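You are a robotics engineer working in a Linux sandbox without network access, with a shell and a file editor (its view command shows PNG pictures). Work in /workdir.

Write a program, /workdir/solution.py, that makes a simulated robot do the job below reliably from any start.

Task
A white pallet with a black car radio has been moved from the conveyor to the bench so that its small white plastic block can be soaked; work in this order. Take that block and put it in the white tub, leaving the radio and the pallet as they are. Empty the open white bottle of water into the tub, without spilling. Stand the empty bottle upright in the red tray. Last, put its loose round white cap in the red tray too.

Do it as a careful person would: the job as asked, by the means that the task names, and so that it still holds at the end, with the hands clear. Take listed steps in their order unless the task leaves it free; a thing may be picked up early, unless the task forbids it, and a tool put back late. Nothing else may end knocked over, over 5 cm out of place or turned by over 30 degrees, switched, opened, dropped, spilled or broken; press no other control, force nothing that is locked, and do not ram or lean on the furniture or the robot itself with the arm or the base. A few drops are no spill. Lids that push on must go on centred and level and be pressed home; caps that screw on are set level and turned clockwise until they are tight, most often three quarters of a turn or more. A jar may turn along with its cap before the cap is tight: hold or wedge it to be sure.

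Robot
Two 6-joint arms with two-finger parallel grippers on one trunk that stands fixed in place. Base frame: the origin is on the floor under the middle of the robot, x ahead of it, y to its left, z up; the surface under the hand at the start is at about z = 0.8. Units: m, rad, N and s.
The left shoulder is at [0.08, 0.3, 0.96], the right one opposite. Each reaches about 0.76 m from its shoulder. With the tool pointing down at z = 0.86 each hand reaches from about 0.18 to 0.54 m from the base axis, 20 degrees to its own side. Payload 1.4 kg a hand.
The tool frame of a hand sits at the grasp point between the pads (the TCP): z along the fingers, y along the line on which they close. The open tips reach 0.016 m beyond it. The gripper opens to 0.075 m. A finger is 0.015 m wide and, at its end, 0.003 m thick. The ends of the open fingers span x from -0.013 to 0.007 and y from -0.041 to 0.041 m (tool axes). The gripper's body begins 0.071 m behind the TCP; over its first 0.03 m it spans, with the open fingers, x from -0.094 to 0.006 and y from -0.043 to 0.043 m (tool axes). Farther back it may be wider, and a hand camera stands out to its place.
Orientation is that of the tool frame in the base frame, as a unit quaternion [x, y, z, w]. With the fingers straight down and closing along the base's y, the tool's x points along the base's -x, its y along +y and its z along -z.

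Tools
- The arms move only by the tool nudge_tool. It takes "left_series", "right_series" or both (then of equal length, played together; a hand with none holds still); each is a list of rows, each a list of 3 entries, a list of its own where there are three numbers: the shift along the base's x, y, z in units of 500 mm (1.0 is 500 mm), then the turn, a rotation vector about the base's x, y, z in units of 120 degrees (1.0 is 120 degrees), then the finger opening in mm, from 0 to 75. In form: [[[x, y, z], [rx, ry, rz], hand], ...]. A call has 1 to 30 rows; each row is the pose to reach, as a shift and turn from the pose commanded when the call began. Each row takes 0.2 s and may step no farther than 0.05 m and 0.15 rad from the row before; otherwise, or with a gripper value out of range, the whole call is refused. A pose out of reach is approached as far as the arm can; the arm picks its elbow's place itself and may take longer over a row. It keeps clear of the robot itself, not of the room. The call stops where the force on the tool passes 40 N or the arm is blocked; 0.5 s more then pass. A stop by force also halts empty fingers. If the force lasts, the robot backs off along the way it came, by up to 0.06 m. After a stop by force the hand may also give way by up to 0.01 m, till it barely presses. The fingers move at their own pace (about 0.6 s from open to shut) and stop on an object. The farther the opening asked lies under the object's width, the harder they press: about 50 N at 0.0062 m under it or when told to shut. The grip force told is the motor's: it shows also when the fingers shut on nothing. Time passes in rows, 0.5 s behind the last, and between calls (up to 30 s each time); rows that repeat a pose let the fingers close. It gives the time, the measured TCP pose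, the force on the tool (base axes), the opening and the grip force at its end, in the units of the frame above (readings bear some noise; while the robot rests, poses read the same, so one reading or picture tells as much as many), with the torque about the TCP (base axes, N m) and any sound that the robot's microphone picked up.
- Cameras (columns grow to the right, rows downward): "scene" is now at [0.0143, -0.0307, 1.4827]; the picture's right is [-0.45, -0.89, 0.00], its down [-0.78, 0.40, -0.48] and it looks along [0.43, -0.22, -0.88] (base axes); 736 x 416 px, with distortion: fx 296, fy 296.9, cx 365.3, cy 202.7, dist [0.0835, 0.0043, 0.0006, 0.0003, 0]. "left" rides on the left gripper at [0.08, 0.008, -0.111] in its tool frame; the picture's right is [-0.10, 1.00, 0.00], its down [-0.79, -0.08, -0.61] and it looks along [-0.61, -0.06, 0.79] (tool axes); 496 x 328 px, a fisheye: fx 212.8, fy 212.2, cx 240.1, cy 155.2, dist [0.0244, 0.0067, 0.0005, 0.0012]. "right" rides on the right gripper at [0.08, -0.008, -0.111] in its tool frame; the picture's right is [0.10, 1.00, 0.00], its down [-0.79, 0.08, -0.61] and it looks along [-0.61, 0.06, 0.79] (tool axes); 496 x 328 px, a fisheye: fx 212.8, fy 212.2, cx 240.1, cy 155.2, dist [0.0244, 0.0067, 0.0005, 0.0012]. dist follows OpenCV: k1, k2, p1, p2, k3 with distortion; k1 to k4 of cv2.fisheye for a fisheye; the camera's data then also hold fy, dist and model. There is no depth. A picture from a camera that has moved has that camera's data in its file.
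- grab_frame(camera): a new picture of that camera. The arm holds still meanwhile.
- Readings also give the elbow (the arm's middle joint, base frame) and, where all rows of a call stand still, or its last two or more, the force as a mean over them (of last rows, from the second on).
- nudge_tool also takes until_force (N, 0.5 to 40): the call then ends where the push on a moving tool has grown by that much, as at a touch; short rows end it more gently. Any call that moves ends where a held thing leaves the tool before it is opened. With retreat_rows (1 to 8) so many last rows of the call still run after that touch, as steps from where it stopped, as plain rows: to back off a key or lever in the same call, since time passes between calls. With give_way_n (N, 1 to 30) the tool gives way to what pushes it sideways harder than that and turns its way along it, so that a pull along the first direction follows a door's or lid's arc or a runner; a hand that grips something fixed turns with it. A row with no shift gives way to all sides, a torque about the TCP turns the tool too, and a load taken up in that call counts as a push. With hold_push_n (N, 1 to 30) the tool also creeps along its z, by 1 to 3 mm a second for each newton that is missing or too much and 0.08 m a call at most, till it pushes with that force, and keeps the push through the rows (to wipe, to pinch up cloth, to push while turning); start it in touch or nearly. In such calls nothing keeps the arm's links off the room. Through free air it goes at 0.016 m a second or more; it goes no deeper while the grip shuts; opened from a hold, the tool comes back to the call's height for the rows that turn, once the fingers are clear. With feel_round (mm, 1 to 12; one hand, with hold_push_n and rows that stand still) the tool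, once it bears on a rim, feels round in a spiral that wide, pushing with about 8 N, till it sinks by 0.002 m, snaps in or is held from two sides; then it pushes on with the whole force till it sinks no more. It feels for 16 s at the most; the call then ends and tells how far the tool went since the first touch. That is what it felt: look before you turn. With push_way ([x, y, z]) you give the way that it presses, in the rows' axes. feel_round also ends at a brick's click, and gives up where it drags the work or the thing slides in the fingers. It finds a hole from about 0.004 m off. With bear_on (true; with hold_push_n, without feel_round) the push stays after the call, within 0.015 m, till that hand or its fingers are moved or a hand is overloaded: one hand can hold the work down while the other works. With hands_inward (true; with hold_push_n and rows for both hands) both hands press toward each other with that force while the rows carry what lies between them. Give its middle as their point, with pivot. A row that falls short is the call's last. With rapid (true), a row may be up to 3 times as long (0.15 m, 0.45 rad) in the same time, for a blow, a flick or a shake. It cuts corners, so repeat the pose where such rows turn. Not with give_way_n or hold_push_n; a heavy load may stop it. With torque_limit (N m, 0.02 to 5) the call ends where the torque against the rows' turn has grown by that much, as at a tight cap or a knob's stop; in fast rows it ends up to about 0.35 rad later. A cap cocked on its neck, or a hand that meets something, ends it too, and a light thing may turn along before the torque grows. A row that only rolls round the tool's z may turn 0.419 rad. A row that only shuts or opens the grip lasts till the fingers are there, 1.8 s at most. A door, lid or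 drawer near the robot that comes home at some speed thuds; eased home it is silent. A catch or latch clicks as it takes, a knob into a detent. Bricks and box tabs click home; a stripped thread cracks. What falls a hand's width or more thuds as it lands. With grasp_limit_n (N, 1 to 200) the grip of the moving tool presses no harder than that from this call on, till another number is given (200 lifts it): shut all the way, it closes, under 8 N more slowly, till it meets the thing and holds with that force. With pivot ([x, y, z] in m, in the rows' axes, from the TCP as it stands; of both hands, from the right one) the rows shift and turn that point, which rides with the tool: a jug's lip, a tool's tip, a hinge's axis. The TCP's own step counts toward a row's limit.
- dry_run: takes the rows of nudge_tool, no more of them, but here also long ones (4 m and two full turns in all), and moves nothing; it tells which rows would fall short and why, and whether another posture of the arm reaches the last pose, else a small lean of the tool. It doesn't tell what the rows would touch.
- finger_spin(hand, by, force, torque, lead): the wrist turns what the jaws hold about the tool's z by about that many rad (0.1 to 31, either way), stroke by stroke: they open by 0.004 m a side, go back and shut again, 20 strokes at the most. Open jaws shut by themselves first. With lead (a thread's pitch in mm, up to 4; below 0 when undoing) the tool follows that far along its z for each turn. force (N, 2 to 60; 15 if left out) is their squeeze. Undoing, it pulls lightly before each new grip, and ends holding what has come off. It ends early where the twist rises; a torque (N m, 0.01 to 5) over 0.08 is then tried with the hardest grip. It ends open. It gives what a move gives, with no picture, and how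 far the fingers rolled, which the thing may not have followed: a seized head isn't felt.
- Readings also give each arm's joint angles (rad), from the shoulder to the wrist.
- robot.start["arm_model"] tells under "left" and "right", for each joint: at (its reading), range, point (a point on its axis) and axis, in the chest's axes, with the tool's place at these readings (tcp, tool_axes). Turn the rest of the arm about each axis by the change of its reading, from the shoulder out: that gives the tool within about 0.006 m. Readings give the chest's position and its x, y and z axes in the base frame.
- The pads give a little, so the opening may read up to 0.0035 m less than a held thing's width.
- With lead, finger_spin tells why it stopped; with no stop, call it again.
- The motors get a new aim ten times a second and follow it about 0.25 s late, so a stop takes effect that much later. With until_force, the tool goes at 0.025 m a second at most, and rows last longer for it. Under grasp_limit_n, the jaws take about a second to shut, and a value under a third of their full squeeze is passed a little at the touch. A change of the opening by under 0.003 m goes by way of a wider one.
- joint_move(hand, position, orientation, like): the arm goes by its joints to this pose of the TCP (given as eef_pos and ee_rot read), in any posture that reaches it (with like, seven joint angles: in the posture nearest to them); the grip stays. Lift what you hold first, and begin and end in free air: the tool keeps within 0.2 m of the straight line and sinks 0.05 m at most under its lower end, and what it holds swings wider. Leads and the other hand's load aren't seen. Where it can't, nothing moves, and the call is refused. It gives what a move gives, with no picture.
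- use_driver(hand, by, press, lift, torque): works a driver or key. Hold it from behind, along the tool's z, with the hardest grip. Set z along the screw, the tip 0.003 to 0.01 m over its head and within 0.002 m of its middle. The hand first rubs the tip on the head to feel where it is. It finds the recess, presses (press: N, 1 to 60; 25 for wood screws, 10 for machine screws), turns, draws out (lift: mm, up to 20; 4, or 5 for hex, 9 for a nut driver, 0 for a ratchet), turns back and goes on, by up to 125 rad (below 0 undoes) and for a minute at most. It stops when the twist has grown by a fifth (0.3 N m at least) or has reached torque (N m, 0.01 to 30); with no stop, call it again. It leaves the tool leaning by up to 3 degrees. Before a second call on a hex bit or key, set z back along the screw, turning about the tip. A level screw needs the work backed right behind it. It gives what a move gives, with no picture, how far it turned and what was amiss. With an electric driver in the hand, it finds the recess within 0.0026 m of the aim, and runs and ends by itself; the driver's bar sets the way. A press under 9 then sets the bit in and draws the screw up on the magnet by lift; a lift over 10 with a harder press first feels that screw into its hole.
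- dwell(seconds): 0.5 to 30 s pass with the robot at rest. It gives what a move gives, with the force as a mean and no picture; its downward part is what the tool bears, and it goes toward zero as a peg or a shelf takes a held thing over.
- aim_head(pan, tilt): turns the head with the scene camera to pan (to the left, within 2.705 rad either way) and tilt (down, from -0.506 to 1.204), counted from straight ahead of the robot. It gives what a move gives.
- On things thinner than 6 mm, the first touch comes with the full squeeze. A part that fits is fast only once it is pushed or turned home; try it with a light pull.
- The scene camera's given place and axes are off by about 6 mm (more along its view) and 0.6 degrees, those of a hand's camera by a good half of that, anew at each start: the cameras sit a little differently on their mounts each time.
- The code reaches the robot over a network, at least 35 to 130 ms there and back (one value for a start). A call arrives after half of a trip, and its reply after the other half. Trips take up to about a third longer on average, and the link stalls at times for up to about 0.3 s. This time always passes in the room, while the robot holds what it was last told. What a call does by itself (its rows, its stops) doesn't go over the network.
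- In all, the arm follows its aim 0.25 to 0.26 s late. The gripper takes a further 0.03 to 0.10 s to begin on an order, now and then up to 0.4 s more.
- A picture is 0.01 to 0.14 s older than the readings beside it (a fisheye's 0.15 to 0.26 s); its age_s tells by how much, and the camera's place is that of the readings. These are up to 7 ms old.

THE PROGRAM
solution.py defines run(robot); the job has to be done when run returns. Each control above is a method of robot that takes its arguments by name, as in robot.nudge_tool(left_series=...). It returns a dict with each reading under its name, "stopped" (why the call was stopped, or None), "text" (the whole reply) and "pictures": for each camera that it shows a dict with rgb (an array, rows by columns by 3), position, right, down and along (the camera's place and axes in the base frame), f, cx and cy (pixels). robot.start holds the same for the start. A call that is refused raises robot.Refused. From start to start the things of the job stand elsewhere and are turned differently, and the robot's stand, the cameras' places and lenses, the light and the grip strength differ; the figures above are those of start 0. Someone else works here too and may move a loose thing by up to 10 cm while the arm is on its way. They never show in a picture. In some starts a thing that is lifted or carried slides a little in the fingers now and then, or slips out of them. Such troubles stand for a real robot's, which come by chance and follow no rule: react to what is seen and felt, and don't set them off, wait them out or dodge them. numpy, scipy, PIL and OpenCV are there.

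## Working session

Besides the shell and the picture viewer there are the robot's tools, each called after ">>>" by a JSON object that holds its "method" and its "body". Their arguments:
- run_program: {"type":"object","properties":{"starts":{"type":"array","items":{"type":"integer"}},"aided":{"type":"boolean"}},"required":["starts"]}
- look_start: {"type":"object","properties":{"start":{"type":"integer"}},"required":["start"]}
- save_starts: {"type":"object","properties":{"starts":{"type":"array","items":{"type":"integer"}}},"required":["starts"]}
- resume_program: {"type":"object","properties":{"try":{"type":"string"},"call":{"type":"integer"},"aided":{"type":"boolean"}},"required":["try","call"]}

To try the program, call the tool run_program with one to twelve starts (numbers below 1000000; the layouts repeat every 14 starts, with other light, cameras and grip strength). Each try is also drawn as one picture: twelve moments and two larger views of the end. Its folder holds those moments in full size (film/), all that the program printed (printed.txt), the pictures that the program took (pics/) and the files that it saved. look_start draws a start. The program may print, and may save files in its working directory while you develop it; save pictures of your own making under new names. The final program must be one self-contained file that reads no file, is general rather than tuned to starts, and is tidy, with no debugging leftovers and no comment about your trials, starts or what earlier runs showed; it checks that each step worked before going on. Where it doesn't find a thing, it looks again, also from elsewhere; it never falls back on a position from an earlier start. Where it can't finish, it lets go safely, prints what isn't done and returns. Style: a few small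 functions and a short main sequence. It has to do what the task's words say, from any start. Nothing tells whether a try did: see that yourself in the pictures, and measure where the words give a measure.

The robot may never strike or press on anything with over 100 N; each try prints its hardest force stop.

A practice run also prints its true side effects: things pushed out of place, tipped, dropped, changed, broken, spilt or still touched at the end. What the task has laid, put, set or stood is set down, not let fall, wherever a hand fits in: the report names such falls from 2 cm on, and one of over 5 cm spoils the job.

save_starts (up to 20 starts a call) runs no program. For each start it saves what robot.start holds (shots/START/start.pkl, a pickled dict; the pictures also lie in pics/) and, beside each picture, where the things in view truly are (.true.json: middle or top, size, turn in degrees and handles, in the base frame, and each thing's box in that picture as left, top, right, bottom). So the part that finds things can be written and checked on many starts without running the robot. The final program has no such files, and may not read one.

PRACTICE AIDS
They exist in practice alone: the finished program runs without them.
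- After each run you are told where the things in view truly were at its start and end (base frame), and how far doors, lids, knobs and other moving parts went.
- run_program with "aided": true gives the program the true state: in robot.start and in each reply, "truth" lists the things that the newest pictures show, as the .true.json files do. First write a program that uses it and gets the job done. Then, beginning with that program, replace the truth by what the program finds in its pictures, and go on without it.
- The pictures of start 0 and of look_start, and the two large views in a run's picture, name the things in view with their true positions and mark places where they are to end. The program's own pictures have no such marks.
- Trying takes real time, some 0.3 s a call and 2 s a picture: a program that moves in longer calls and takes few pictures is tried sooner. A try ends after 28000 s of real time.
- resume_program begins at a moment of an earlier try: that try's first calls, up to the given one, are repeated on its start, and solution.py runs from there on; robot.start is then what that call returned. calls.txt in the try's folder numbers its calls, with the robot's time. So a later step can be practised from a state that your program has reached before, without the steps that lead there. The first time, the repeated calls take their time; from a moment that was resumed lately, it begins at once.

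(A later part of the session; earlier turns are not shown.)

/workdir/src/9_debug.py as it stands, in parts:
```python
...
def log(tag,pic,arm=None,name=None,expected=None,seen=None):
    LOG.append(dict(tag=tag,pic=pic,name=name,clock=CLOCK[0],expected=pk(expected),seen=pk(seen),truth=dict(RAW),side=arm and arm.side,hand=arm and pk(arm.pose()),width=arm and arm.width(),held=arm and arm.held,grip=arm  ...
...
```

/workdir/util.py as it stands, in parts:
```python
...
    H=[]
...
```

>>> {"method": "run_program", "body": {"starts": [0,1,2], "aided": true}}

```text
start 0: the program crashed; ended at 49 s after 32 calls; force stops 0; side effects: none; picture: runs/006_start0/film.png
truly, at the start (base frame, m): small white edge block middle [0.472, 0.142, 0.809], turned -90.0 degrees; sponge tub middle [0.584, -0.073, 0.82], turned 178.0 degrees; rinse water bottle middle [0.562, -0.177, 0.874], turned 12.0 degrees; reject tray top [0.405, -0.222, 0.804], turned 58.0 degrees; lid middle [0.4, 0.01, 0.808], turned -90.0 degrees; reject tray middle [0.405, -0.222, 0.827], turned 58.0 degrees; radio volume knob middle [0.52, 0.248, 0.855], turned to 0.0 degrees (shut 0.0, open 270.0); radio mute key middle [0.532, 0.256, 0.888], slid to -0.0 (shut 0.0, open 0.001); radio aux key middle [0.534, 0.256, 0.904], slid to -0.0 (shut 0.0, open 0.001); radio test key middle [0.53, 0.237, 0.888], slid to -0.0 (shut 0.0, open 0.001); radio fm key middle [0.536, 0.256, 0.92], slid to -0.0 (shut 0.0, open 0.001); radio disc key middle [0.532, 0.237, 0.904], slid to -0.0 (shut 0.0, open 0.001); radio am key middle [0.534, 0.237, 0.92], slid to -0.0 (shut 0.0, open 0.001); radio lower left soft key middle [0.527, 0.211, 0.881], slid to -0.0 (shut 0.0, open 0.001); radio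 power key middle [0.538, 0.246, 0.936], slid to -0.0 (shut 0.0, open 0.001); radio upper left soft key middle [0.53, 0.211, 0.902], slid to -0.0 (shut 0.0, open 0.001)
truly, at the end (base frame, m): small white edge block middle [0.419, 0.222, 0.807], turned -104.0 degrees; sponge tub middle [0.584, -0.073, 0.82], turned 178.0 degrees; rinse water bottle middle [0.562, -0.177, 0.874], turned 12.0 degrees; reject tray top [0.405, -0.222, 0.804], turned 58.0 degrees; lid middle [0.4, 0.01, 0.808], turned -90.0 degrees; reject tray middle [0.405, -0.222, 0.827], turned 58.0 degrees; radio volume knob middle [0.52, 0.248, 0.855], turned to 0.0 degrees (shut 0.0, open 270.0); radio lower left soft key middle [0.527, 0.211, 0.881], slid to -0.0 (shut 0.0, open 0.001); radio test key middle [0.53, 0.237, 0.888], slid to -0.0 (shut 0.0, open 0.001); radio upper left soft key middle [0.53, 0.211, 0.902], slid to -0.0 (shut 0.0, open 0.001); radio back key middle [0.521, 0.176, 0.844], slid to -0.0 (shut 0.0, open 0.001); radio disc key middle [0.532, 0.237, 0.904], slid to -0.0 (shut 0.0, open 0.001); radio mute key middle [0.532, 0.256, 0.888], slid to -0.0 (shut 0.0, open 0.001); radio aux key middle [0.534, 0.256, 0.904], slid to -0.0 (shut 0.0, open 0.001); radio am key middle [0.534, 0.237, 0.92], slid to -0.0 (shut 0.0, open 0.001); radio seek key middle [0.52, 0.15, 0.844], slid to -0.0 (shut 0.0, open 0.001)
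truly, parts that move: radio volume knob turns from 0 (shut) to 270 (open) degrees: 0 at the start, 0 to 0 on the way, 0 at the end; radio mute key slides from 0 (shut) to 1 (open) mm: -0 at the start, -0 to -0 on the way, -0 at the end; radio aux key slides from 0 (shut) to 1 (open) mm: -0 at the start, -0 to -0 on the way, -0 at the end; radio test key slides from 0 (shut) to 1 (open) mm: -0 at the start, -0 to -0 on the way, -0 at the end; radio fm key slides from 0 (shut) to 1 (open) mm: -0 at the start, -0 to -0 on the way, -0 at the end; radio disc key slides from 0 (shut) to 1 (open) mm: -0 at the start, -0 to -0 on the way, -0 at the end; radio am key slides from 0 (shut) to 1 (open) mm: -0 at the start, -0 to -0 on the way, -0 at the end; radio lower left soft key slides from 0 (shut) to 1 (open) mm: -0 at the start, -0 to -0 on the way, -0 at the end
  [8.1] transfer block left 0.019398627345658972
  [8.1] travel 0.03 [0.372 0.336 0.966]
  [14.5] TRUTH block [0.472, 0.142, 0.809] -> [0.421, 0.207, 0.809] 0
  [14.5] TRUTH block [0.421, 0.207, 0.809] -> [0.415, 0.215, 0.809] 0
  [14.5] TROUBLE block moved
  [14.5] travel 0.028889005862988745 [0.372 0.361 0.986]
  [20.2] transfer block left 0.01822452027081011
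  [20.2] travel 0.03 [0.345 0.373 0.967]
  [27.5] grasp err [ 0.204  0.289 -0.78 ]
  [29.4] closed err [ 0.604  0.489 -1.18 ] 0.0495
  [31.6] TRUTH block [0.416, 0.216, 0.81] -> [0.414, 0.22, 0.809] 0
  [31.6] nudge_tool ['stopped in row 4 (left hand): the held thing left the tool; the commanded pose is now the measured one']
  [31.6] TROUBLE the block is not in the fingers
  [31.6] travel 0.03 [0.348 0.4   0.974]
  [36.4] transfer block left 0.01811131685492167
  [36.4] travel 0.03 [0.346 0.37  0.965]
  [44.1] grasp err [ 0.126 -1.639  0.02 ]
  [46.2] closed err [ 0.126 -0.639 -0.88 ] 0.0495
  [47.6] TRUTH block [0.416, 0.22, 0.81] -> [0.409, 0.225, 0.813] 16
  [47.6] TROUBLE the block is not in the fingers
  [47.6] travel 0.03 [0.347 0.402 0.974]
  [48.6] TRUTH block [0.409, 0.225, 0.813] -> [0.419, 0.222, 0.807] 45
  [48.6] nudge_tool ['stopped in row 3 (left hand): the held thing left the tool; the commanded pose is now the measured one']
Traceback (most recent call last):
  File "solution.py", line 499, in run
    try: _run(Spy(robot))
         ~~~~^^^^^^^^^^^^
  File "solution.py", line 469, in run
    travel(scene, arm, parking(arm))
    ~~~~~~^^^^^^^^^^^^^^^^^^^^^^^^^^
  File "solution.py", line 357, in travel
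    arm.move(*waypoints)
    ~~~~~~~~^^^^^^^^^^^^
  File "solution.py", line 148, in move
    raise Trouble(f"the {self.side} arm was stopped: {self.reply['stopped']}")
<run_path>.Trouble: the left arm was stopped: stopped in row 3 (left hand): the held thing left the tool; the commanded pose is now the measured one

start 1: the program ran to its end; ended at 143 s after 102 calls; force stops 0; side effects: none; picture: runs/006_start1/film.png
truly, at the start (base frame, m): small white edge block middle [0.422, 0.192, 0.809], turned -90.0 degrees; sponge tub middle [0.522, -0.037, 0.82], turned -18.0 degrees; rinse water bottle middle [0.509, -0.167, 0.874], turned -178.0 degrees; reject tray top [0.368, -0.231, 0.804], turned -93.0 degrees; lid middle [0.35, 0.06, 0.808], turned -90.0 degrees; reject tray middle [0.368, -0.231, 0.827], turned -93.0 degrees; radio volume knob middle [0.47, 0.298, 0.855], turned to 0.0 degrees (shut 0.0, open 270.0); radio test key middle [0.48, 0.287, 0.888], slid to -0.0 (shut 0.0, open 0.001); screwdriver direction slider middle [0.567, -0.27, 0.853], slid to 0.0 (shut 0.0, open 0.009); radio lower left soft key middle [0.477, 0.261, 0.881], slid to -0.0 (shut 0.0, open 0.001); radio mute key middle [0.482, 0.306, 0.888], slid to -0.0 (shut 0.0, open 0.001); radio disc key middle [0.482, 0.287, 0.904], slid to -0.0 (shut 0.0, open 0.001); radio aux key middle [0.484, 0.306, 0.904], slid to -0.0 (shut 0.0, open 0.001); radio upper left soft key middle [0.48, 0.261, 0.902], slid to -0.0 (shut 0.0, open 0.001); electric screwdriver middle [0.567, -0.307, 0.831], turned -90.0 degrees; radio am key middle [0.484, 0.287, 0.92], slid to -0.0 (shut 0.0, open 0.001)
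truly, at the end (base frame, m): small white edge block middle [0.537, -0.043, 0.813], turned -45.0 degrees; sponge tub middle [0.522, -0.037, 0.82], turned -18.0 degrees; rinse water bottle middle [0.34, -0.242, 0.878], turned -114.0 degrees; lid middle [0.389, -0.227, 0.812], turned -100.0 degrees; reject tray middle [0.366, -0.232, 0.827], turned -93.0 degrees; blue print button middle [0.384, 0.73, 0.877], slid to -0.0 (shut 0.0, open 0.002); printer lid middle [0.46, 0.76, 0.882], turned to -0.0 degrees (shut 0.0, open 110.0); label printer middle [0.426, 0.76, 0.839], turned -90.0 degrees; radio fm key middle [0.486, 0.306, 0.92], slid to -0.0 (shut 0.0, open 0.001); radio power key middle [0.488, 0.296, 0.936], slid to -0.0 (shut 0.0, open 0.001); radio aux key middle [0.484, 0.306, 0.904], slid to -0.0 (shut 0.0, open 0.001); radio mute key middle [0.482, 0.306, 0.888], slid to -0.0 (shut 0.0, open 0.001); radio am key middle [0.484, 0.287, 0.92], slid to -0.0 (shut 0.0, open 0.001); radio disc key middle [0.482, 0.287, 0.904], slid to -0.0 (shut 0.0, open 0.001); radio test key middle [0.48, 0.287, 0.888], slid to -0.0 (shut 0.0, open 0.001); radio volume knob middle [0.47, 0.298, 0.855], turned to 0.0 degrees (shut 0.0, open 270.0)
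truly, parts that move: radio volume knob turns from 0 (shut) to 270 (open) degrees: 0 at the start, 0 to 0 on the way, 0 at the end; radio test key slides from 0 (shut) to 1 (open) mm: -0 at the start, -0 to -0 on the way, -0 at the end; screwdriver direction slider slides from 0 (shut) to 9 (open) mm: 0 at the start, 0 to 0 on the way, 0 at the end; radio lower left soft key slides from 0 (shut) to 1 (open) mm: -0 at the start, -0 to -0 on the way, -0 at the end; radio mute key slides from 0 (shut) to 1 (open) mm: -0 at the start, -0 to -0 on the way, -0 at the end; radio disc key slides from 0 (shut) to 1 (open) mm: -0 at the start, -0 to -0 on the way, -0 at the end; radio aux key slides from 0 (shut) to 1 (open) mm: -0 at the start, -0 to -0 on the way, -0 at the end; radio upper left soft key slides from 0 (shut) to 1 (open) mm: -0 at the start, -0 to -0 on the way, -0 at the end
  [7.7] transfer block left 0.018274166485436602
  [7.7] travel 0.03 [0.348 0.351 0.964]
  [15.3] grasp err [-0.092  1.1   -0.086]
  [17.3] closed err [0.408 0.8   0.114] 0.0499
  [18.6] travel -1.0143460834639033 [0.353 0.069 0.91 ]
  [22.2] nudge_tool ["left hand out of reach, approached as far as the arm can: row 14 (row 14: the arm can't take that pose from this posture; short by 0.007 m and 0.017 rad)"]
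  [25.4] release err [1.112 0.337 4.303] foot [ 0.536 -0.044  0.817]
  [26.9] TRUTH block [0.534, -0.043, 0.823] -> [0.537, -0.043, 0.813] 0
  [28.8] nudge_tool ["left hand out of reach, approached as far as the arm can: row 6 (row 6: the arm can't take that pose from this posture; short by 0.008 m and 0.0 rad)"]
  [28.8] travel 0.012009918629073156 [0.291 0.263 0.983]
  [35.8] travel 0.03 [ 0.366 -0.323  1.008]
  [44.8] grasp err [0.7 0.9 0.5]
  [46.5] closed err [4.4 2.  3.6] 0.058
  [48.8] TRUTH bottle [0.511, -0.164, 0.874] -> [0.495, -0.173, 0.874] 0
  [48.8] nudge_tool ['stopped in row 6 (right hand): the held thing left the tool; the commanded pose is now the measured one']
  [48.8] TROUBLE the bottle is not in the fingers
  [48.8] travel 0.024753684071338926 [ 0.397 -0.376  1.06 ]
  [54.4] travel 0.03 [ 0.36  -0.327  1.013]
  [63.8] grasp err [0.1 1.5 1.5]
  [65.5] closed err [3.2 2.2 3.1] 0.058
  [67.3] pour -40.0 35 [0.16 0.13 0.11 0.11 0.1  0.1  0.11 0.11 0.11 0.12] 0.15999999999999998
  [67.3] travel 0.027485714546166863 [ 0.488 -0.081  0.97 ]
  [97.0] travel 0.03 [ 0.409 -0.126  1.   ]
  [106.6] TRUTH bottle [0.338, -0.237, 0.881] -> [0.341, -0.239, 0.878] 0
  [108.5] travel 0.03 [ 0.298 -0.425  1.002]
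  [114.5] transfer cap right 0.017008649352165145
  [114.5] travel 0.03 [ 0.256 -0.226  0.97 ]
  [124.4] grasp err [-0.313  2.1    1.072]
  [126.6] closed err [-0.213  3.2    0.472] 0.0288
  [128.0] travel 0.013458293287045547 [ 0.371 -0.092  0.895]
  [134.2] release err [-0.799 -1.299  0.084] foot [ 0.392 -0.226  0.811]
  [135.7] TRUTH cap [0.398, -0.225, 0.823] -> [0.389, -0.227, 0.812] 0
  [137.5] travel 0.015423308657445688 [ 0.341 -0.406  1.001]

start 2: the program ran to its end; ended at 133 s after 93 calls; force stops 0; side effects: none; picture: runs/006_start2/film.png
truly, at the start (base frame, m): small white edge block middle [0.522, 0.242, 0.809], turned -90.0 degrees; sponge tub middle [0.459, 0.011, 0.82], turned -163.0 degrees; rinse water bottle middle [0.627, -0.091, 0.874], turned 90.0 degrees; reject tray top [0.434, -0.194, 0.804], turned 171.0 degrees; lid middle [0.45, 0.11, 0.808], turned -90.0 degrees; reject tray middle [0.434, -0.194, 0.827], turned 171.0 degrees; radio back key middle [0.571, 0.276, 0.844], slid to -0.0 (shut 0.0, open 0.001); radio test key middle [0.58, 0.337, 0.888], slid to -0.0 (shut 0.0, open 0.001); radio seek key middle [0.57, 0.25, 0.844], slid to -0.0 (shut 0.0, open 0.001); radio disc key middle [0.582, 0.337, 0.904], slid to -0.0 (shut 0.0, open 0.001); radio am key middle [0.584, 0.337, 0.92], slid to -0.0 (shut 0.0, open 0.001); radio aux key middle [0.584, 0.356, 0.904], slid to -0.0 (shut 0.0, open 0.001); radio tone key middle [0.571, 0.224, 0.844], slid to -0.0 (shut 0.0, open 0.001); radio fm key middle [0.586, 0.356, 0.92], slid to -0.0 (shut 0.0, open 0.001); radio power key middle [0.588, 0.346, 0.936], slid to -0.0 (shut 0.0, open 0.001); radio lower right soft key middle [0.577, 0.188, 0.881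], slid to -0.0 (shut 0.0, open 0.001)
truly, at the end (base frame, m): small white edge block middle [0.466, -0.007, 0.813], turned -152.0 degrees; sponge tub middle [0.467, -0.007, 0.82], turned -151.0 degrees; rinse water bottle middle [0.444, -0.176, 0.878], turned -12.0 degrees; reject tray top [0.434, -0.196, 0.804], turned 171.0 degrees; lid middle [0.433, -0.226, 0.812], turned -62.0 degrees; reject tray middle [0.434, -0.196, 0.827], turned 171.0 degrees; blue print button middle [0.484, 0.78, 0.877], slid to -0.0 (shut 0.0, open 0.002); radio fm key middle [0.586, 0.356, 0.92], slid to -0.0 (shut 0.0, open 0.001); radio power key middle [0.588, 0.346, 0.936], slid to -0.0 (shut 0.0, open 0.001); radio aux key middle [0.584, 0.356, 0.904], slid to -0.0 (shut 0.0, open 0.001); radio am key middle [0.584, 0.337, 0.92], slid to -0.0 (shut 0.0, open 0.001); radio mute key middle [0.582, 0.356, 0.888], slid to -0.0 (shut 0.0, open 0.001); radio disc key middle [0.582, 0.337, 0.904], slid to -0.0 (shut 0.0, open 0.001); radio test key middle [0.58, 0.337, 0.888], slid to -0.0 (shut 0.0, open 0.001); radio volume knob middle [0.57, 0.348, 0.855], turned to 0.0 degrees (shut 0.0, open 270.0); radio upper left soft key middle [0.58, 0.311, 0.902], slid to -0.0 (shut 0.0, open 0.001)
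truly, parts that move: radio back key slides from 0 (shut) to 1 (open) mm: -0 at the start, -0 to -0 on the way, -0 at the end; radio test key slides from 0 (shut) to 1 (open) mm: -0 at the start, -0 to -0 on the way, -0 at the end; radio seek key slides from 0 (shut) to 1 (open) mm: -0 at the start, -0 to -0 on the way, -0 at the end; radio disc key slides from 0 (shut) to 1 (open) mm: -0 at the start, -0 to -0 on the way, -0 at the end; radio am key slides from 0 (shut) to 1 (open) mm: -0 at the start, -0 to -0 on the way, -0 at the end; radio aux key slides from 0 (shut) to 1 (open) mm: -0 at the start, -0 to -0 on the way, -0 at the end; radio tone key slides from 0 (shut) to 1 (open) mm: -0 at the start, -0 to -0 on the way, -0 at the end; radio fm key slides from 0 (shut) to 1 (open) mm: -0 at the start, -0 to -0 on the way, -0 at the end
  [7.9] transfer block left 0.019398627345658972
  [7.9] travel 0.03 [0.403 0.379 0.964]
  [15.5] grasp err [-1.292 -2.    -1.986]
  [18.3] closed err [ 1.208  1.4   -0.086] 0.0493
  [19.7] travel 0.023114365071349577 [0.485 0.118 0.91 ]
  [26.5] release err [-0.307 -2.85   0.501] foot [0.459 0.009 0.815]
  [27.8] TRUTH block [0.46, 0.008, 0.821] -> [0.458, 0.01, 0.813] 0
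  [29.7] travel 0.03 [0.377 0.287 0.975]
  [36.0] travel 0.03 [ 0.448 -0.349  1.01 ]
  [45.8] grasp err [ 0.7 -0.8  0.9]
  [47.6] TRUTH bottle [0.627, -0.091, 0.874] -> [0.632, -0.094, 0.875] 3
  [47.6] closed err [1.7 0.  2. ] 0.0594
  [49.4] pour -50.0 15 [0.14 0.12 0.1  0.1  0.1  0.1  0.1  0.1  0.1  0.1 ] 0.13999999999999999
  [49.4] travel 0.024178333935696364 [ 0.523 -0.02   0.97 ]
  [54.3] nudge_tool ['right hand out of reach, approached as far as the arm can: row 20 (row 20: joint 4 at its end (1 is at the shoulder); short by 0.013 m and 0.105 rad)']
  [56.4] TRUTH block [0.458, 0.01, 0.813] -> [0.466, -0.007, 0.813] 0
  [56.4] TRUTH tub [0.459, 0.011, 0.82] -> [0.467, -0.007, 0.82] 0
  [83.1] travel 0.025550591834179685 [ 0.431 -0.068  0.971]
  [94.5] travel 0.03 [ 0.342 -0.345  1.001]
  [99.8] transfer cap right 0.013544577250879415
  [99.8] travel 0.03 [ 0.312 -0.21   0.969]
  [110.2] grasp err [-0.444  0.484  4.972]
  [113.2] TRUTH cap [0.45, 0.11, 0.808] -> [0.458, 0.103, 0.808] 0
  [113.2] closed err [-0.344  2.484  4.872] 0.0286
  [114.5] travel -0.005829652530090408 [ 0.319 -0.087  0.912]
  [122.6] release err [ 0.092  0.3   -0.474] foot [ 0.434 -0.234  0.814]
  [126.2] travel 0.023085048276541297 [ 0.363 -0.4    0.981]
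```

```bash
cd /workdir; cat >> util.py <<'E'
def sheet(run,idx=None,cols=3,k=1.0,out='v/a.png'):
    L=pickle.load(open(f'/workdir/runs/{run}/log.pkl','rb'))
    if idx is None:
        print([(i,l['tag'],l['name'],round(l['clock'])) for i,l in enumerate(L)]); return L
    H=[]
    for i in idx:
        l=L[i]; im=l['pic']['rgb'][:,:,::-1]
        if im.shape[1]>500: im=cv2.resize(im[110:274,244:492],(496,328),interpolation=cv2.INTER_CUBIC)
        im=cv2.resize(im,None,fx=k,fy=k,interpolation=cv2.INTER_CUBIC).copy()
        cv2.putText(im,f"{i} {l['tag']} {l['name']} {l['clock']:.0f}",(5,im.shape[0]-8),0,.55,(0,255,255),2); H.append(im)
    while len(H)%cols: H.append(H[0]*0)
    cv2.imwrite(out,np.vstack([np.hstack(H[i:i+cols]) for i in range(0,len(H),cols)]))
E
python3 -c "
from util import *
sheet('006_start0'); sheet('006_start1'); sheet('006_start0',[1,3,4,6,7,8][:5])"
```

```text
[(0, 'survey', None, 8), (1, 'sight', 'block', 13), (2, 'sight', 'block', 14), (3, 'survey', None, 20), (4, 'sight', 'block', 25), (5, 'sight', 'block', 26), (6, 'survey', None, 36), (7, 'sight', 'block', 41), (8, 'sight', 'block', 43)]
[(0, 'survey', None, 8), (1, 'sight', 'block', 13), (2, 'sight', 'block', 14), (3, 'held', 'block', 19), (4, 'sight', 'tub', 23), (5, 'held', 'block', 25), (6, 'released', None, 27), (7, 'retreated', None, 29), (8, 'survey', None, 36), (9, 'sight', 'bottle', 41), (10, 'sight', 'bottle', 42), (11, 'sight', 'bottle', 43), (12, 'survey', None, 54), (13, 'sight', 'bottle', 60), (14, 'sight', 'bottle', 61), (15, 'sight', 'bottle', 62), (16, 'held', 'bottle', 67), (17, 'sight', 'tub', 72), (18, 'pourscene', None, 72), (19, 'pouring', 'bottle', 80), (20, 'pouring', 'bottle', 89), (21, 'held', 'bottle', 97), (22, 'sight', 'tray', 103), (23, 'standscene', None,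 103), (24, 'held', 'bottle', 105), (25, 'released', None, 107), (26, 'retreated', None, 108), (27, 'survey', None, 114), (28, 'sight', 'cap', 122), (29, 'sight', 'cap', 123), (30, 'held', 'cap', 128), (31, 'sight', 'tray', 132), (32, 'held', 'cap', 134), (33, 'released', None, 136), (34, 'retreated', None, 138), (35, 'survey', None, 142)]
```

View /workdir/v/a.png

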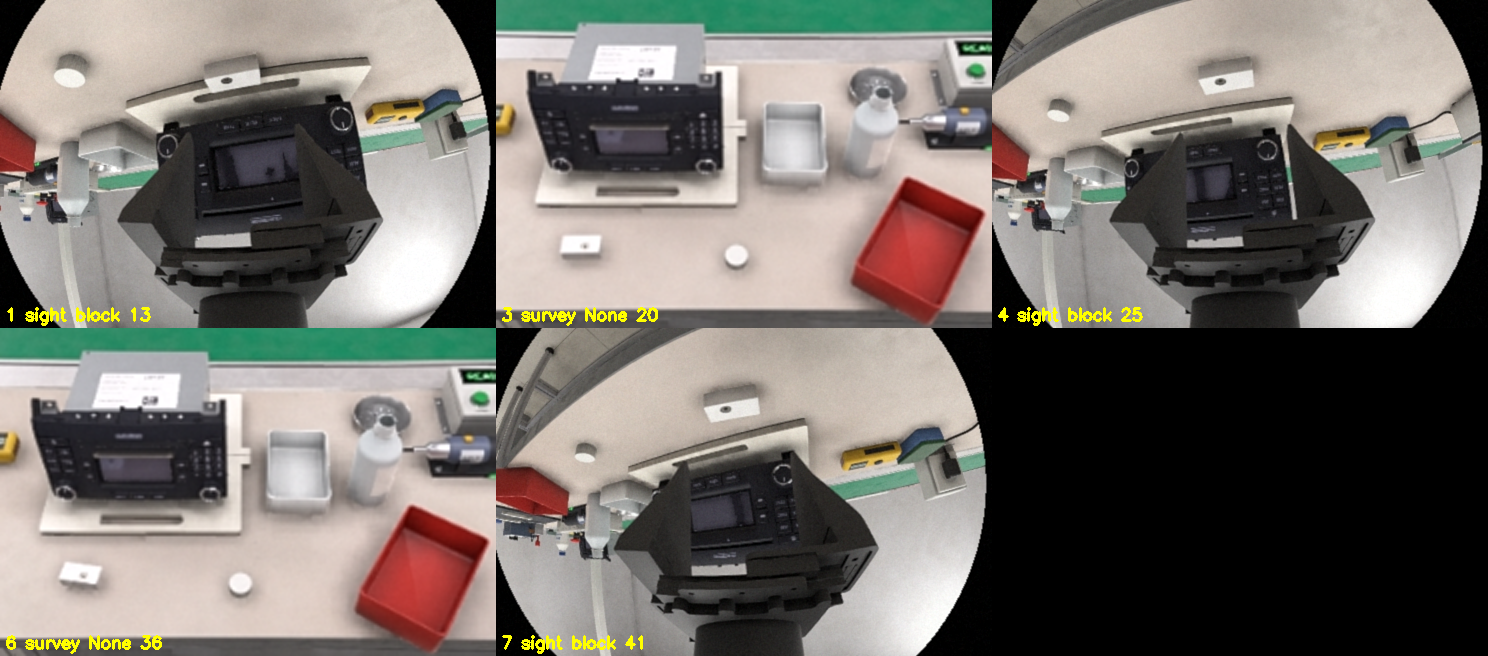

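```bash
cd /workdir && ls && cat src/1_head.py src/2_stub.py
```

```text
exp_base.py
pics
plan0.py
runs
shots
solution.py
src
start0
testplan.py
util.py
v
"""Soak the pallet's block: block into the tub, water over it, bottle and cap into the red tray."""
import cv2
import numpy as np
from scipy import ndimage
from scipy.spatial.transform import Rotation as Rot

BENCH = 0.80
UP = np.array([0.0, 0.0, 1.0])
SIZE = {"block": (0.050, 0.026, 0.018), "cap": (0.030, 0.030, 0.016), "bottle": (0.060, 0.060, 0.148),
        "tub": (0.130, 0.090, 0.040), "tray": (0.160, 0.110, 0.055)}
FLOOR = 0.004                                  # thickness of the tub's and the tray's bottom
BOTTLE_GRIP = 0.085                            # height of the grasp above the bottle's foot
PINCH = np.array([-0.001, 0.0, 0.008])         # where the finger tips hold a flat thing (tool frame)


class Trouble(Exception):
    """A step did not go as planned; a new look may put it right."""


class Pose:
    """One rigid pose, or a stack of them."""

    def __init__(self, p, rot):
        self.p, self.rot = np.asarray(p, float), rot

    def __mul__(self, other):
        return Pose(self.p + self.rot.apply(other.p), self.rot * other.rot)

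    def __getitem__(self, index):
        return Pose(self.p[index], self.rot[index])

    def inv(self):
        return Pose(-self.rot.inv().apply(self.p), self.rot.inv())

    def shifted(self, by):
        return Pose(self.p + by, self.rot)

    def points(self, local):
        return self.p[..., None, :] + local @ np.swapaxes(self.rot.as_matrix(), -1, -2)

    def axis(self, index):
        return self.rot.as_matrix()[..., index]

    def yaw(self):
        x = self.axis(0)
        return np.degrees(np.arctan2(x[..., 1], x[..., 0]))


def turn(yaw, pitch=0.0):
    return Rot.from_euler("ZY", np.stack(np.broadcast_arrays(yaw, pitch), -1), degrees=True)


def tool(heading, lean):
    """Fingers closing level, leaning from straight down toward a heading (degrees)."""
    return turn(heading, 180.0 - lean)


def grid(*axes):
    return [a.ravel() for a in np.meshgrid(*axes, indexing="ij")]


def dot(a, b):
    return (a * b).sum(-1)


def maximise(score, seeds, spread, rounds, keep=24, count=300):
    """Evolve the best of the seeds (rows) toward a peak of the score; gives the best row and its score."""
    rng = np.random.default_rng(0)
    rows, scores = seeds, score(seeds)
    for k in range(rounds):
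        order = np.argsort(-scores)[:keep]
        rows, scores = rows[order], scores[order]
        a, b, c = rows[rng.integers(len(rows), size=(3, count))]
        noise = rng.standard_normal(a.shape) * rng.random((count, 1)) * spread * 0.1**(k / rounds)
        new = a + rng.choice([0.0, 0.6], (count, 1)) * (b - c) + noise
        rows, scores = np.vstack([rows, new]), np.r_[scores, score(new)]
    return rows[scores.argmax()], scores.max()


def scatter(spread, count):
    return np.random.default_rng(1).uniform(-1, 1, (count, len(spread))) * spread


def interpolate(waypoints, step, angle):
    """Poses along straight lines through the waypoints, at most step (m) and angle (rad) apart."""
    places, turns = [], []
    for a, b in zip(waypoints, waypoints[1:]):
        swing = (b.rot * a.rot.inv()).as_rotvec()
        count = int(max(np.linalg.norm(b.p - a.p) / step, np.linalg.norm(swing) / angle)) + 1
        part = np.linspace(0, 1, count + 1)[1:, None]
        places.append(a.p + part * (b.p - a.p))
        turns.append(Rot.from_rotvec(part * swing) * a.rot)
    return Pose(np.vstack(places), Rot.concatenate(turns))


ROUND=('cap','bottle'); MAP=((0.15,0.95),(-0.6,0.6)); MAP_STEP=0.004
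class Scene:
    def __init__(s,t,c): s.things,s.clutter=t,c
CAP0=[]
def survey(robot):
    robot.aim_head(pan=0.0,tilt=0.95)
    r=robot.grab_frame(camera='scene'); log('survey',r['pictures']['scene'])
    th=dict(TRUTH)
    if not CAP0: CAP0.append(th['cap'].p)
    X,Y=np.meshgrid(np.arange(*MAP[0],MAP_STEP),np.arange(*MAP[1],MAP_STEP),indexing='ij'); c=CAP0[0]
    box=lambda x,y,a,b:(abs(X-c[0]-x)<a/2)&(abs(Y-c[1]-y)<b/2)
    d=lambda m:ndimage.distance_transform_edt(~m)*MAP_STEP
    return Scene(th,[(.15,d(box(.145,.14,.04,.25)|box(.225,.14,.2,.18))),(.06,d(box(.217,-.37,.07,.22)|box(.32,-.42,.1,.22)))])
def sight(arm,name,expected):
    log('sight',arm.picture(),arm,name,expected)
    if np.linalg.norm(TRUTH[name].p-expected.p)>.025: raise Trouble(name+' moved')
    return Pose(TRUTH[name].p,expected.rot)
def sight_held(arm):
    log('held',arm.picture(),arm,arm.held,arm.pose()*arm.grip)
    return arm.grip
```

```bash
cd /workdir && cat src/3_arm.py
```

```text
# ---------------------------------------------------------------- arms

class Arm:
    def __init__(self, robot, side):
        self.robot, self.side, self.sign = robot, side, 1 if side == "left" else -1
        self.reply, self.opening = robot.start, 75
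        self.held, self.grip = None, None      # what it holds, and that thing's pose in the tool frame

    def pose(self):
        return Pose(self.reply[self.side + "_eef_pos"], Rot.from_quat(self.reply[self.side + "_ee_rot"]))

    def width(self):
        return self.reply[self.side + "_width"]

    def picture(self):
        return self.robot.grab_frame(camera=self.side)["pictures"][self.side]

    def move(self, *waypoints, step=0.03, angle=0.1, rest=0, **options):
        """Go from the measured pose through the waypoints; this also takes up the joints' sag."""
        origin = self.pose()
        path = interpolate([origin, *waypoints] + [waypoints[-1]] * rest, step, angle)
        for first in range(0, len(path.p), 30):
            part = path[first:first + 30]
            shifts = (part.p - origin.p) / 0.5
            turns = (part.rot * origin.rot.inv()).as_rotvec(degrees=True) / 120
            rows = [[s.tolist(), t.tolist(), self.opening] for s, t in zip(shifts, turns)]
            self.reply = self.robot.nudge_tool(**{self.side + "_series": rows}, **options)
            origin = part[-1]
            self.check_hold()
            if self.reply["stopped"]:
                raise Trouble(f"the {self.side} arm was stopped: {self.reply['stopped']}")

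    def settle(self, goal, within=0.003, tries=2):
        for _ in range(tries):
            if np.linalg.norm(self.pose().p - goal.p) > within:
                self.move(goal, step=0.015)
        if np.linalg.norm(self.pose().p - goal.p) > 0.015:
            raise Trouble(f"the {self.side} hand does not get to its place")

    def set_opening(self, opening, **options):
        self.opening = opening
        self.move(self.pose(), rest=2, **options)

    def check_hold(self):
        if self.held and not -0.007 < self.width() - SIZE[self.held][0] < 0.006:
            lost, self.held = self.held, None
            raise Trouble(f"the {lost} is not in the fingers")

    def posture(self, hand):
        """For a stack of tool poses: the margin to the joints' limits (rad) and points along the wrist."""
        base, upper, fore = np.array([0.06, 0.3 * self.sign, 0.96]), 0.264, 0.2523
        wrist = hand.p + hand.rot.apply([-0.0436, 0.0, -0.1665])
        out = (wrist - base) * [1, 1, 0]
        out /= np.linalg.norm(out, axis=1, keepdims=True)
        across, fingers, back = np.cross(UP, out), hand.axis(2), -hand.axis(0)
        pitch = np.arctan2(-fingers[:, 2], dot(fingers, out))
        top = out * np.sin(pitch)[:, None] + UP * np.cos(pitch)[:, None]
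        yaw = np.arcsin(np.clip(dot(fingers, across), -1, 1))
        roll = np.arctan2(dot(back, np.cross(top, fingers)), dot(back, top))
        knuckle = wrist - 0.074 * np.cross(across, top)
        r, h = dot(knuckle - base, out) - 0.02, knuckle[:, 2] - base[2]
        span = np.hypot(r, h)
        rise = np.arctan2(h, r) + np.arccos(np.clip((upper**2 + span**2 - fore**2) / (2 * upper * span), -1, 1))
        droop = np.arctan2(upper * np.sin(rise) - h, r - upper * np.cos(rise)) + 0.24
        elbow = base + out * (0.02 + upper * np.cos(rise))[:, None] + UP * upper * np.sin(rise)[:, None]
        margin = np.min([1.536 - abs(pitch - droop), 1.45 - abs(yaw), 2.06 - abs(roll),
                         10 * (upper + fore - span), 2.9 - rise - droop], axis=0)
        links = [wrist + 0.05 * top, (wrist + knuckle) / 2, knuckle, 0.7 * knuckle + 0.3 * elbow]
        return margin, np.stack(links, 1)


def hand_balls(opening, held=None, grip=None):
    """The hand, its camera and a held bottle as balls (x, y, z, radius) in the tool frame."""
    finger = [(0.013, 0.003, (-0.009, 0.003)), (0.0, 0.005, (0.002, -0.014)), (-0.01, 0.006, (0.001, -0.022)),
              (-0.02, 0.007, (0.0, -0.034)), (-0.035, 0.010, (-0.003, -0.025, -0.047)),
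              (-0.052, 0.013, (-0.006, -0.033, -0.06, -0.082))]
    balls = [(x, side * (opening / 2 + r - 0.001), z, r) for z, r, xs in finger for x in xs for side in (-1, 1)]
    balls += [(x, y, -0.07, 0.015) for x in (-0.008, -0.044, -0.08) for y in (-0.03, 0.0, 0.03)]
    balls += [(-0.083, 0, -0.09, 0.015), (-0.044, 0, -0.1, 0.032), (-0.044, 0, -0.15, 0.034)]
    balls += [(x, 0, -0.122, 0.01) for x in (0.01, 0.035, 0.06)] + [(0.087, 0, -0.121, 0.022)]
    if held == "bottle":
        foot = [(0.02 * x, 0.02 * y, 0.01) for x, y in ((1, 0), (0, 1), (-1, 0), (0, -1))]
        balls += [(*p, 0.012) for p in grip.points(np.array(foot))]
        balls += [(*p, 0.03) for p in grip.points(np.outer([0.03, 0.06, 0.09], UP))]
    elif held:
        balls += [(*p, 0.012) for p in grip.points(np.array([[-0.012, 0, 0.009], [0.012, 0, 0.009]]))]
    return np.array(balls)


# ---------------------------------------------------------------- planning

def prism(across, above):
    """Signed distance to an upright solid, from the distances to its outline and to its top."""
    return np.hypot(np.maximum(across, 0), np.maximum(above, 0)) + np.minimum(np.maximum(across, above), 0)


def outline_distance(name, pose, points):
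    local = (points - pose.p) @ pose.rot.as_matrix()
    if name in ROUND:
        return np.hypot(local[..., 0], local[..., 1]) - SIZE[name][0] / 2
    return prism(abs(local[..., 0]) - SIZE[name][0] / 2, abs(local[..., 1]) - SIZE[name][1] / 2)


def free_space(scene, points, skip=(), soft=None):
    """Distance from points to the bench and what stands on it; the soft thing may be come closer to."""
    height = points[..., 2] - BENCH
    distance = height + 0.012
    cells = [(points[..., k] - MAP[k][0]) / MAP_STEP for k in (0, 1)]
    for top, layer in scene.clutter:
        across = ndimage.map_coordinates(layer, cells, order=1, mode="nearest")
        distance = np.minimum(distance, prism(across, height - top))
    for name, pose in scene.things.items():
        if name in skip:
            continue
        across, above = outline_distance(name, pose, points), height - SIZE[name][2]
        if name == "bottle":
            gap = np.minimum(prism(across, above + 0.035), prism(across + 0.013, above))
        else:
            gap = prism(abs(across + 0.002) - 0.002 if name in ("tub", "tray") else across, above)
        distance = np.minimum(distance, gap + (0.007 if name == soft else 0))
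    return distance


def clearance(scene, arm, hands, balls, **options):
    """Room round the arm (m) for a stack of tool poses, less a toll near the joints' limits."""
    margin, links = arm.posture(hands)
    room = np.full(len(margin), -1.0)
    ok = margin > 0
    if ok.any():
        points = np.concatenate([hands[ok].points(balls[:, :3]), links[ok]], 1)
        radii = np.r_[balls[:, 3], [0.042] * links.shape[1]]
        room[ok] = (free_space(scene, points, **options) - radii).min(1)
    return np.minimum(room, 0.03) - 0.08 * np.maximum(0.15 - margin, 0)


def plan_grasp(scene, arm, name):
    """The best tool pose for taking a thing, and its merit."""
    thing = scene.things[name]
    if name == "bottle":
        heading, lean = grid(np.arange(-110, 111, 5.0), np.arange(56, 81, 3.0))
        hands = Pose(np.tile(thing.p + BOTTLE_GRIP * UP, (len(lean), 1)), tool(heading, lean))
        liking = -4e-4 * abs(lean - 65)
    else:
        headings = np.arange(-120, 121, 10.0) if name == "cap" else thing.yaw() + np.array([90.0, -90.0])
        heading, lean = grid(headings, np.arange(15, 51, 5.0))
        rot = tool(heading, lean)
        hands = Pose(thing.p + 0.014 * UP - rot.apply(PINCH), rot)
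        liking = -2e-4 * abs(lean - (25 if name == "cap" else 38))
    balls = hand_balls(0.075 if name != "cap" else 0.06)
    room = np.minimum(clearance(scene, arm, hands, balls, skip=[name]),
                      clearance(scene, arm, hands.shifted(-0.05 * hands.axis(2)), balls, skip=[name]) + 0.005)
    merit = room + liking + 0.004 * np.minimum(arm.posture(hands)[0], 0.8)
    return hands[merit.argmax()], merit.max()


def plan_release(scene, arm, name, grip, box):
    """The best tool pose for setting a flat thing down in a box, and its merit. The thing may be tipped a little."""
    half = np.array(SIZE[box][:2]) / 2 - 0.022
    limits = np.array([*half, 0.003, 150, 15, 20])
    balls = hand_balls(SIZE[name][0] + 0.008, name, grip)
    ahead = turn(-grip.inv().yaw() + 180)

    def hands(rows):
        x, y, lift, heading, bank, rock = np.clip(rows, -limits, limits).T
        rot = Rot.from_euler("ZXY", np.c_[heading, bank, rock], degrees=True) * ahead
        edge = abs(rot.as_matrix()[:, 2, :2]) @ SIZE[name][:2] / 2
        spots = scene.things[box].points(np.c_[x, y, FLOOR + 0.003 + lift + edge])
        return Pose(spots, rot) * grip.inv()

    def merit(rows):
        poses = hands(rows)
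        room = np.minimum(clearance(scene, arm, poses, balls, skip=[name], soft=box),
                          clearance(scene, arm, poses.shifted(0.06 * UP), balls, skip=[name]))
        toll = 0.5 * ((poses * grip).p[:, 2] - BENCH - FLOOR) + 0.02 * np.hypot(rows[:, 0], rows[:, 1]) + 5e-5 * abs(rows[:, 4:]).sum(1)
        return room - toll + 0.003 * np.minimum(arm.posture(poses)[0], 0.6)

    best, value = maximise(merit, scatter(limits, 3000), limits / 3, rounds=10)
    return hands(best[None])[0], value


def plan_stand(scene, arm):
    """The tool pose that stands the held bottle in that corner of the tray which leaves the cap most room."""
    flat = tool(0.0, 25.0).inv()
    cap_grip = Pose(PINCH - flat.apply(0.014 * UP), flat)
    best = []
    for foot in scene.things["tray"].points(np.column_stack(grid([-0.032, 0.032], [-0.007, 0.007], [FLOOR]))):
        headings = np.arange(-110, 111, 5.0)
        lean = np.degrees(np.arccos(-arm.grip.inv().axis(2)[2]))
        rot = tool(headings, lean)
        hands = Pose(foot - rot.apply(arm.grip.p), rot)
        merit = np.min([clearance(scene, arm, hands.shifted(by), hand_balls(0.075), skip=["bottle"])
                        for by in (0, 0.07 * UP, -0.06 * hands.axis(2))], axis=0)
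        merit += 0.004 * np.minimum(arm.posture(hands)[0], 0.8)
        later = Scene({**scene.things, "bottle": Pose(foot, turn(0.0))}, scene.clutter)
        best.append((min(merit.max(), plan_release(later, arm, "cap", cap_grip, "tray")[1]), hands[merit.argmax()]))
    return max(best, key=lambda option: option[0])[1]


TILTS = np.array([55, 68, 78, 85, 92, 99, 106, 114, 122, 130.0])


def plan_pour(scene, arm):
    """Tool poses that tip the held bottle step by step with its mouth low over the tub."""
    tub = scene.things["tub"]
    lean = np.degrees(np.arccos(-arm.grip.inv().axis(2)[2]))
    mouth = arm.grip.points(SIZE["bottle"][2] * UP[None])[0]
    ways, sides, heights = np.arange(-180, 180, 10.0), np.r_[-55:-14:10, 15:56:10], np.arange(0.1, 0.2, 0.01)
    way, side, tilt, height = grid(ways, sides, TILTS, heights)
    rot = turn(way, tilt) * tool(side, lean)
    throw = np.interp(tilt, [55, 80, 105, 125], [0.0, 0.02, 0.02, 0.003])
    lips = tub.p + height[:, None] * UP - throw[:, None] * turn(way).apply([1.0, 0, 0])
    hands = Pose(lips - rot.apply(mouth), rot)
    room = clearance(scene, arm, hands, hand_balls(0.06, "bottle", arm.grip), skip=["bottle"])
    cost = (height + 5 * np.maximum(0.024 - room, 0)).reshape(-1, len(TILTS), len(heights))
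    level = cost.argmin(2)
    cost = cost.min(2)
    way, side = grid(ways, sides)
    total = cost.mean(1) + 0.5 * cost.max(1) + 0.03 * np.sin(np.radians(way - tub.yaw()))**2 + 2e-4 * abs(side)
    best = total.argmin()
    if cost[best].max() > 0.3:
        raise Trouble("there is no room to pour")
    debug('pour', way[best], side[best], heights[level[best]], cost[best].max())
    return [hands[(best * len(TILTS) + k) * len(heights) + level[best, k]] for k in range(len(TILTS))]


def travel(scene, arm, goal, skip=()):
    """Take the hand to a pose in the open by the lowest path that is clear."""
    here, balls, paths = arm.pose(), hand_balls(arm.width(), arm.held, arm.grip), []
    for level in np.arange(0.88, 1.15, 0.03):
        for inward in (0.0, 0.06, 0.12):
            rise, drop = (p.shifted(max(level - p.p[2], 0) * UP) for p in (here, goal))
            middle = interpolate([rise, drop], 0.02, 0.05)
            middle = middle[len(middle.p) // 2].shifted([-inward, 0, 0])
            room = clearance(scene, arm, interpolate([here, rise, middle, drop, goal], 0.02, 0.1), balls,
                             skip=[arm.held, *skip])
            merit = room.min() + 0.5 * room.mean() - 0.02 * (level + inward)
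            paths.append((merit, room.min(), [rise, middle, drop, goal]))
    merit, room, waypoints = max(paths, key=lambda path: path[0])
    debug('travel', room, waypoints[1].p)
    arm.move(*waypoints)
```

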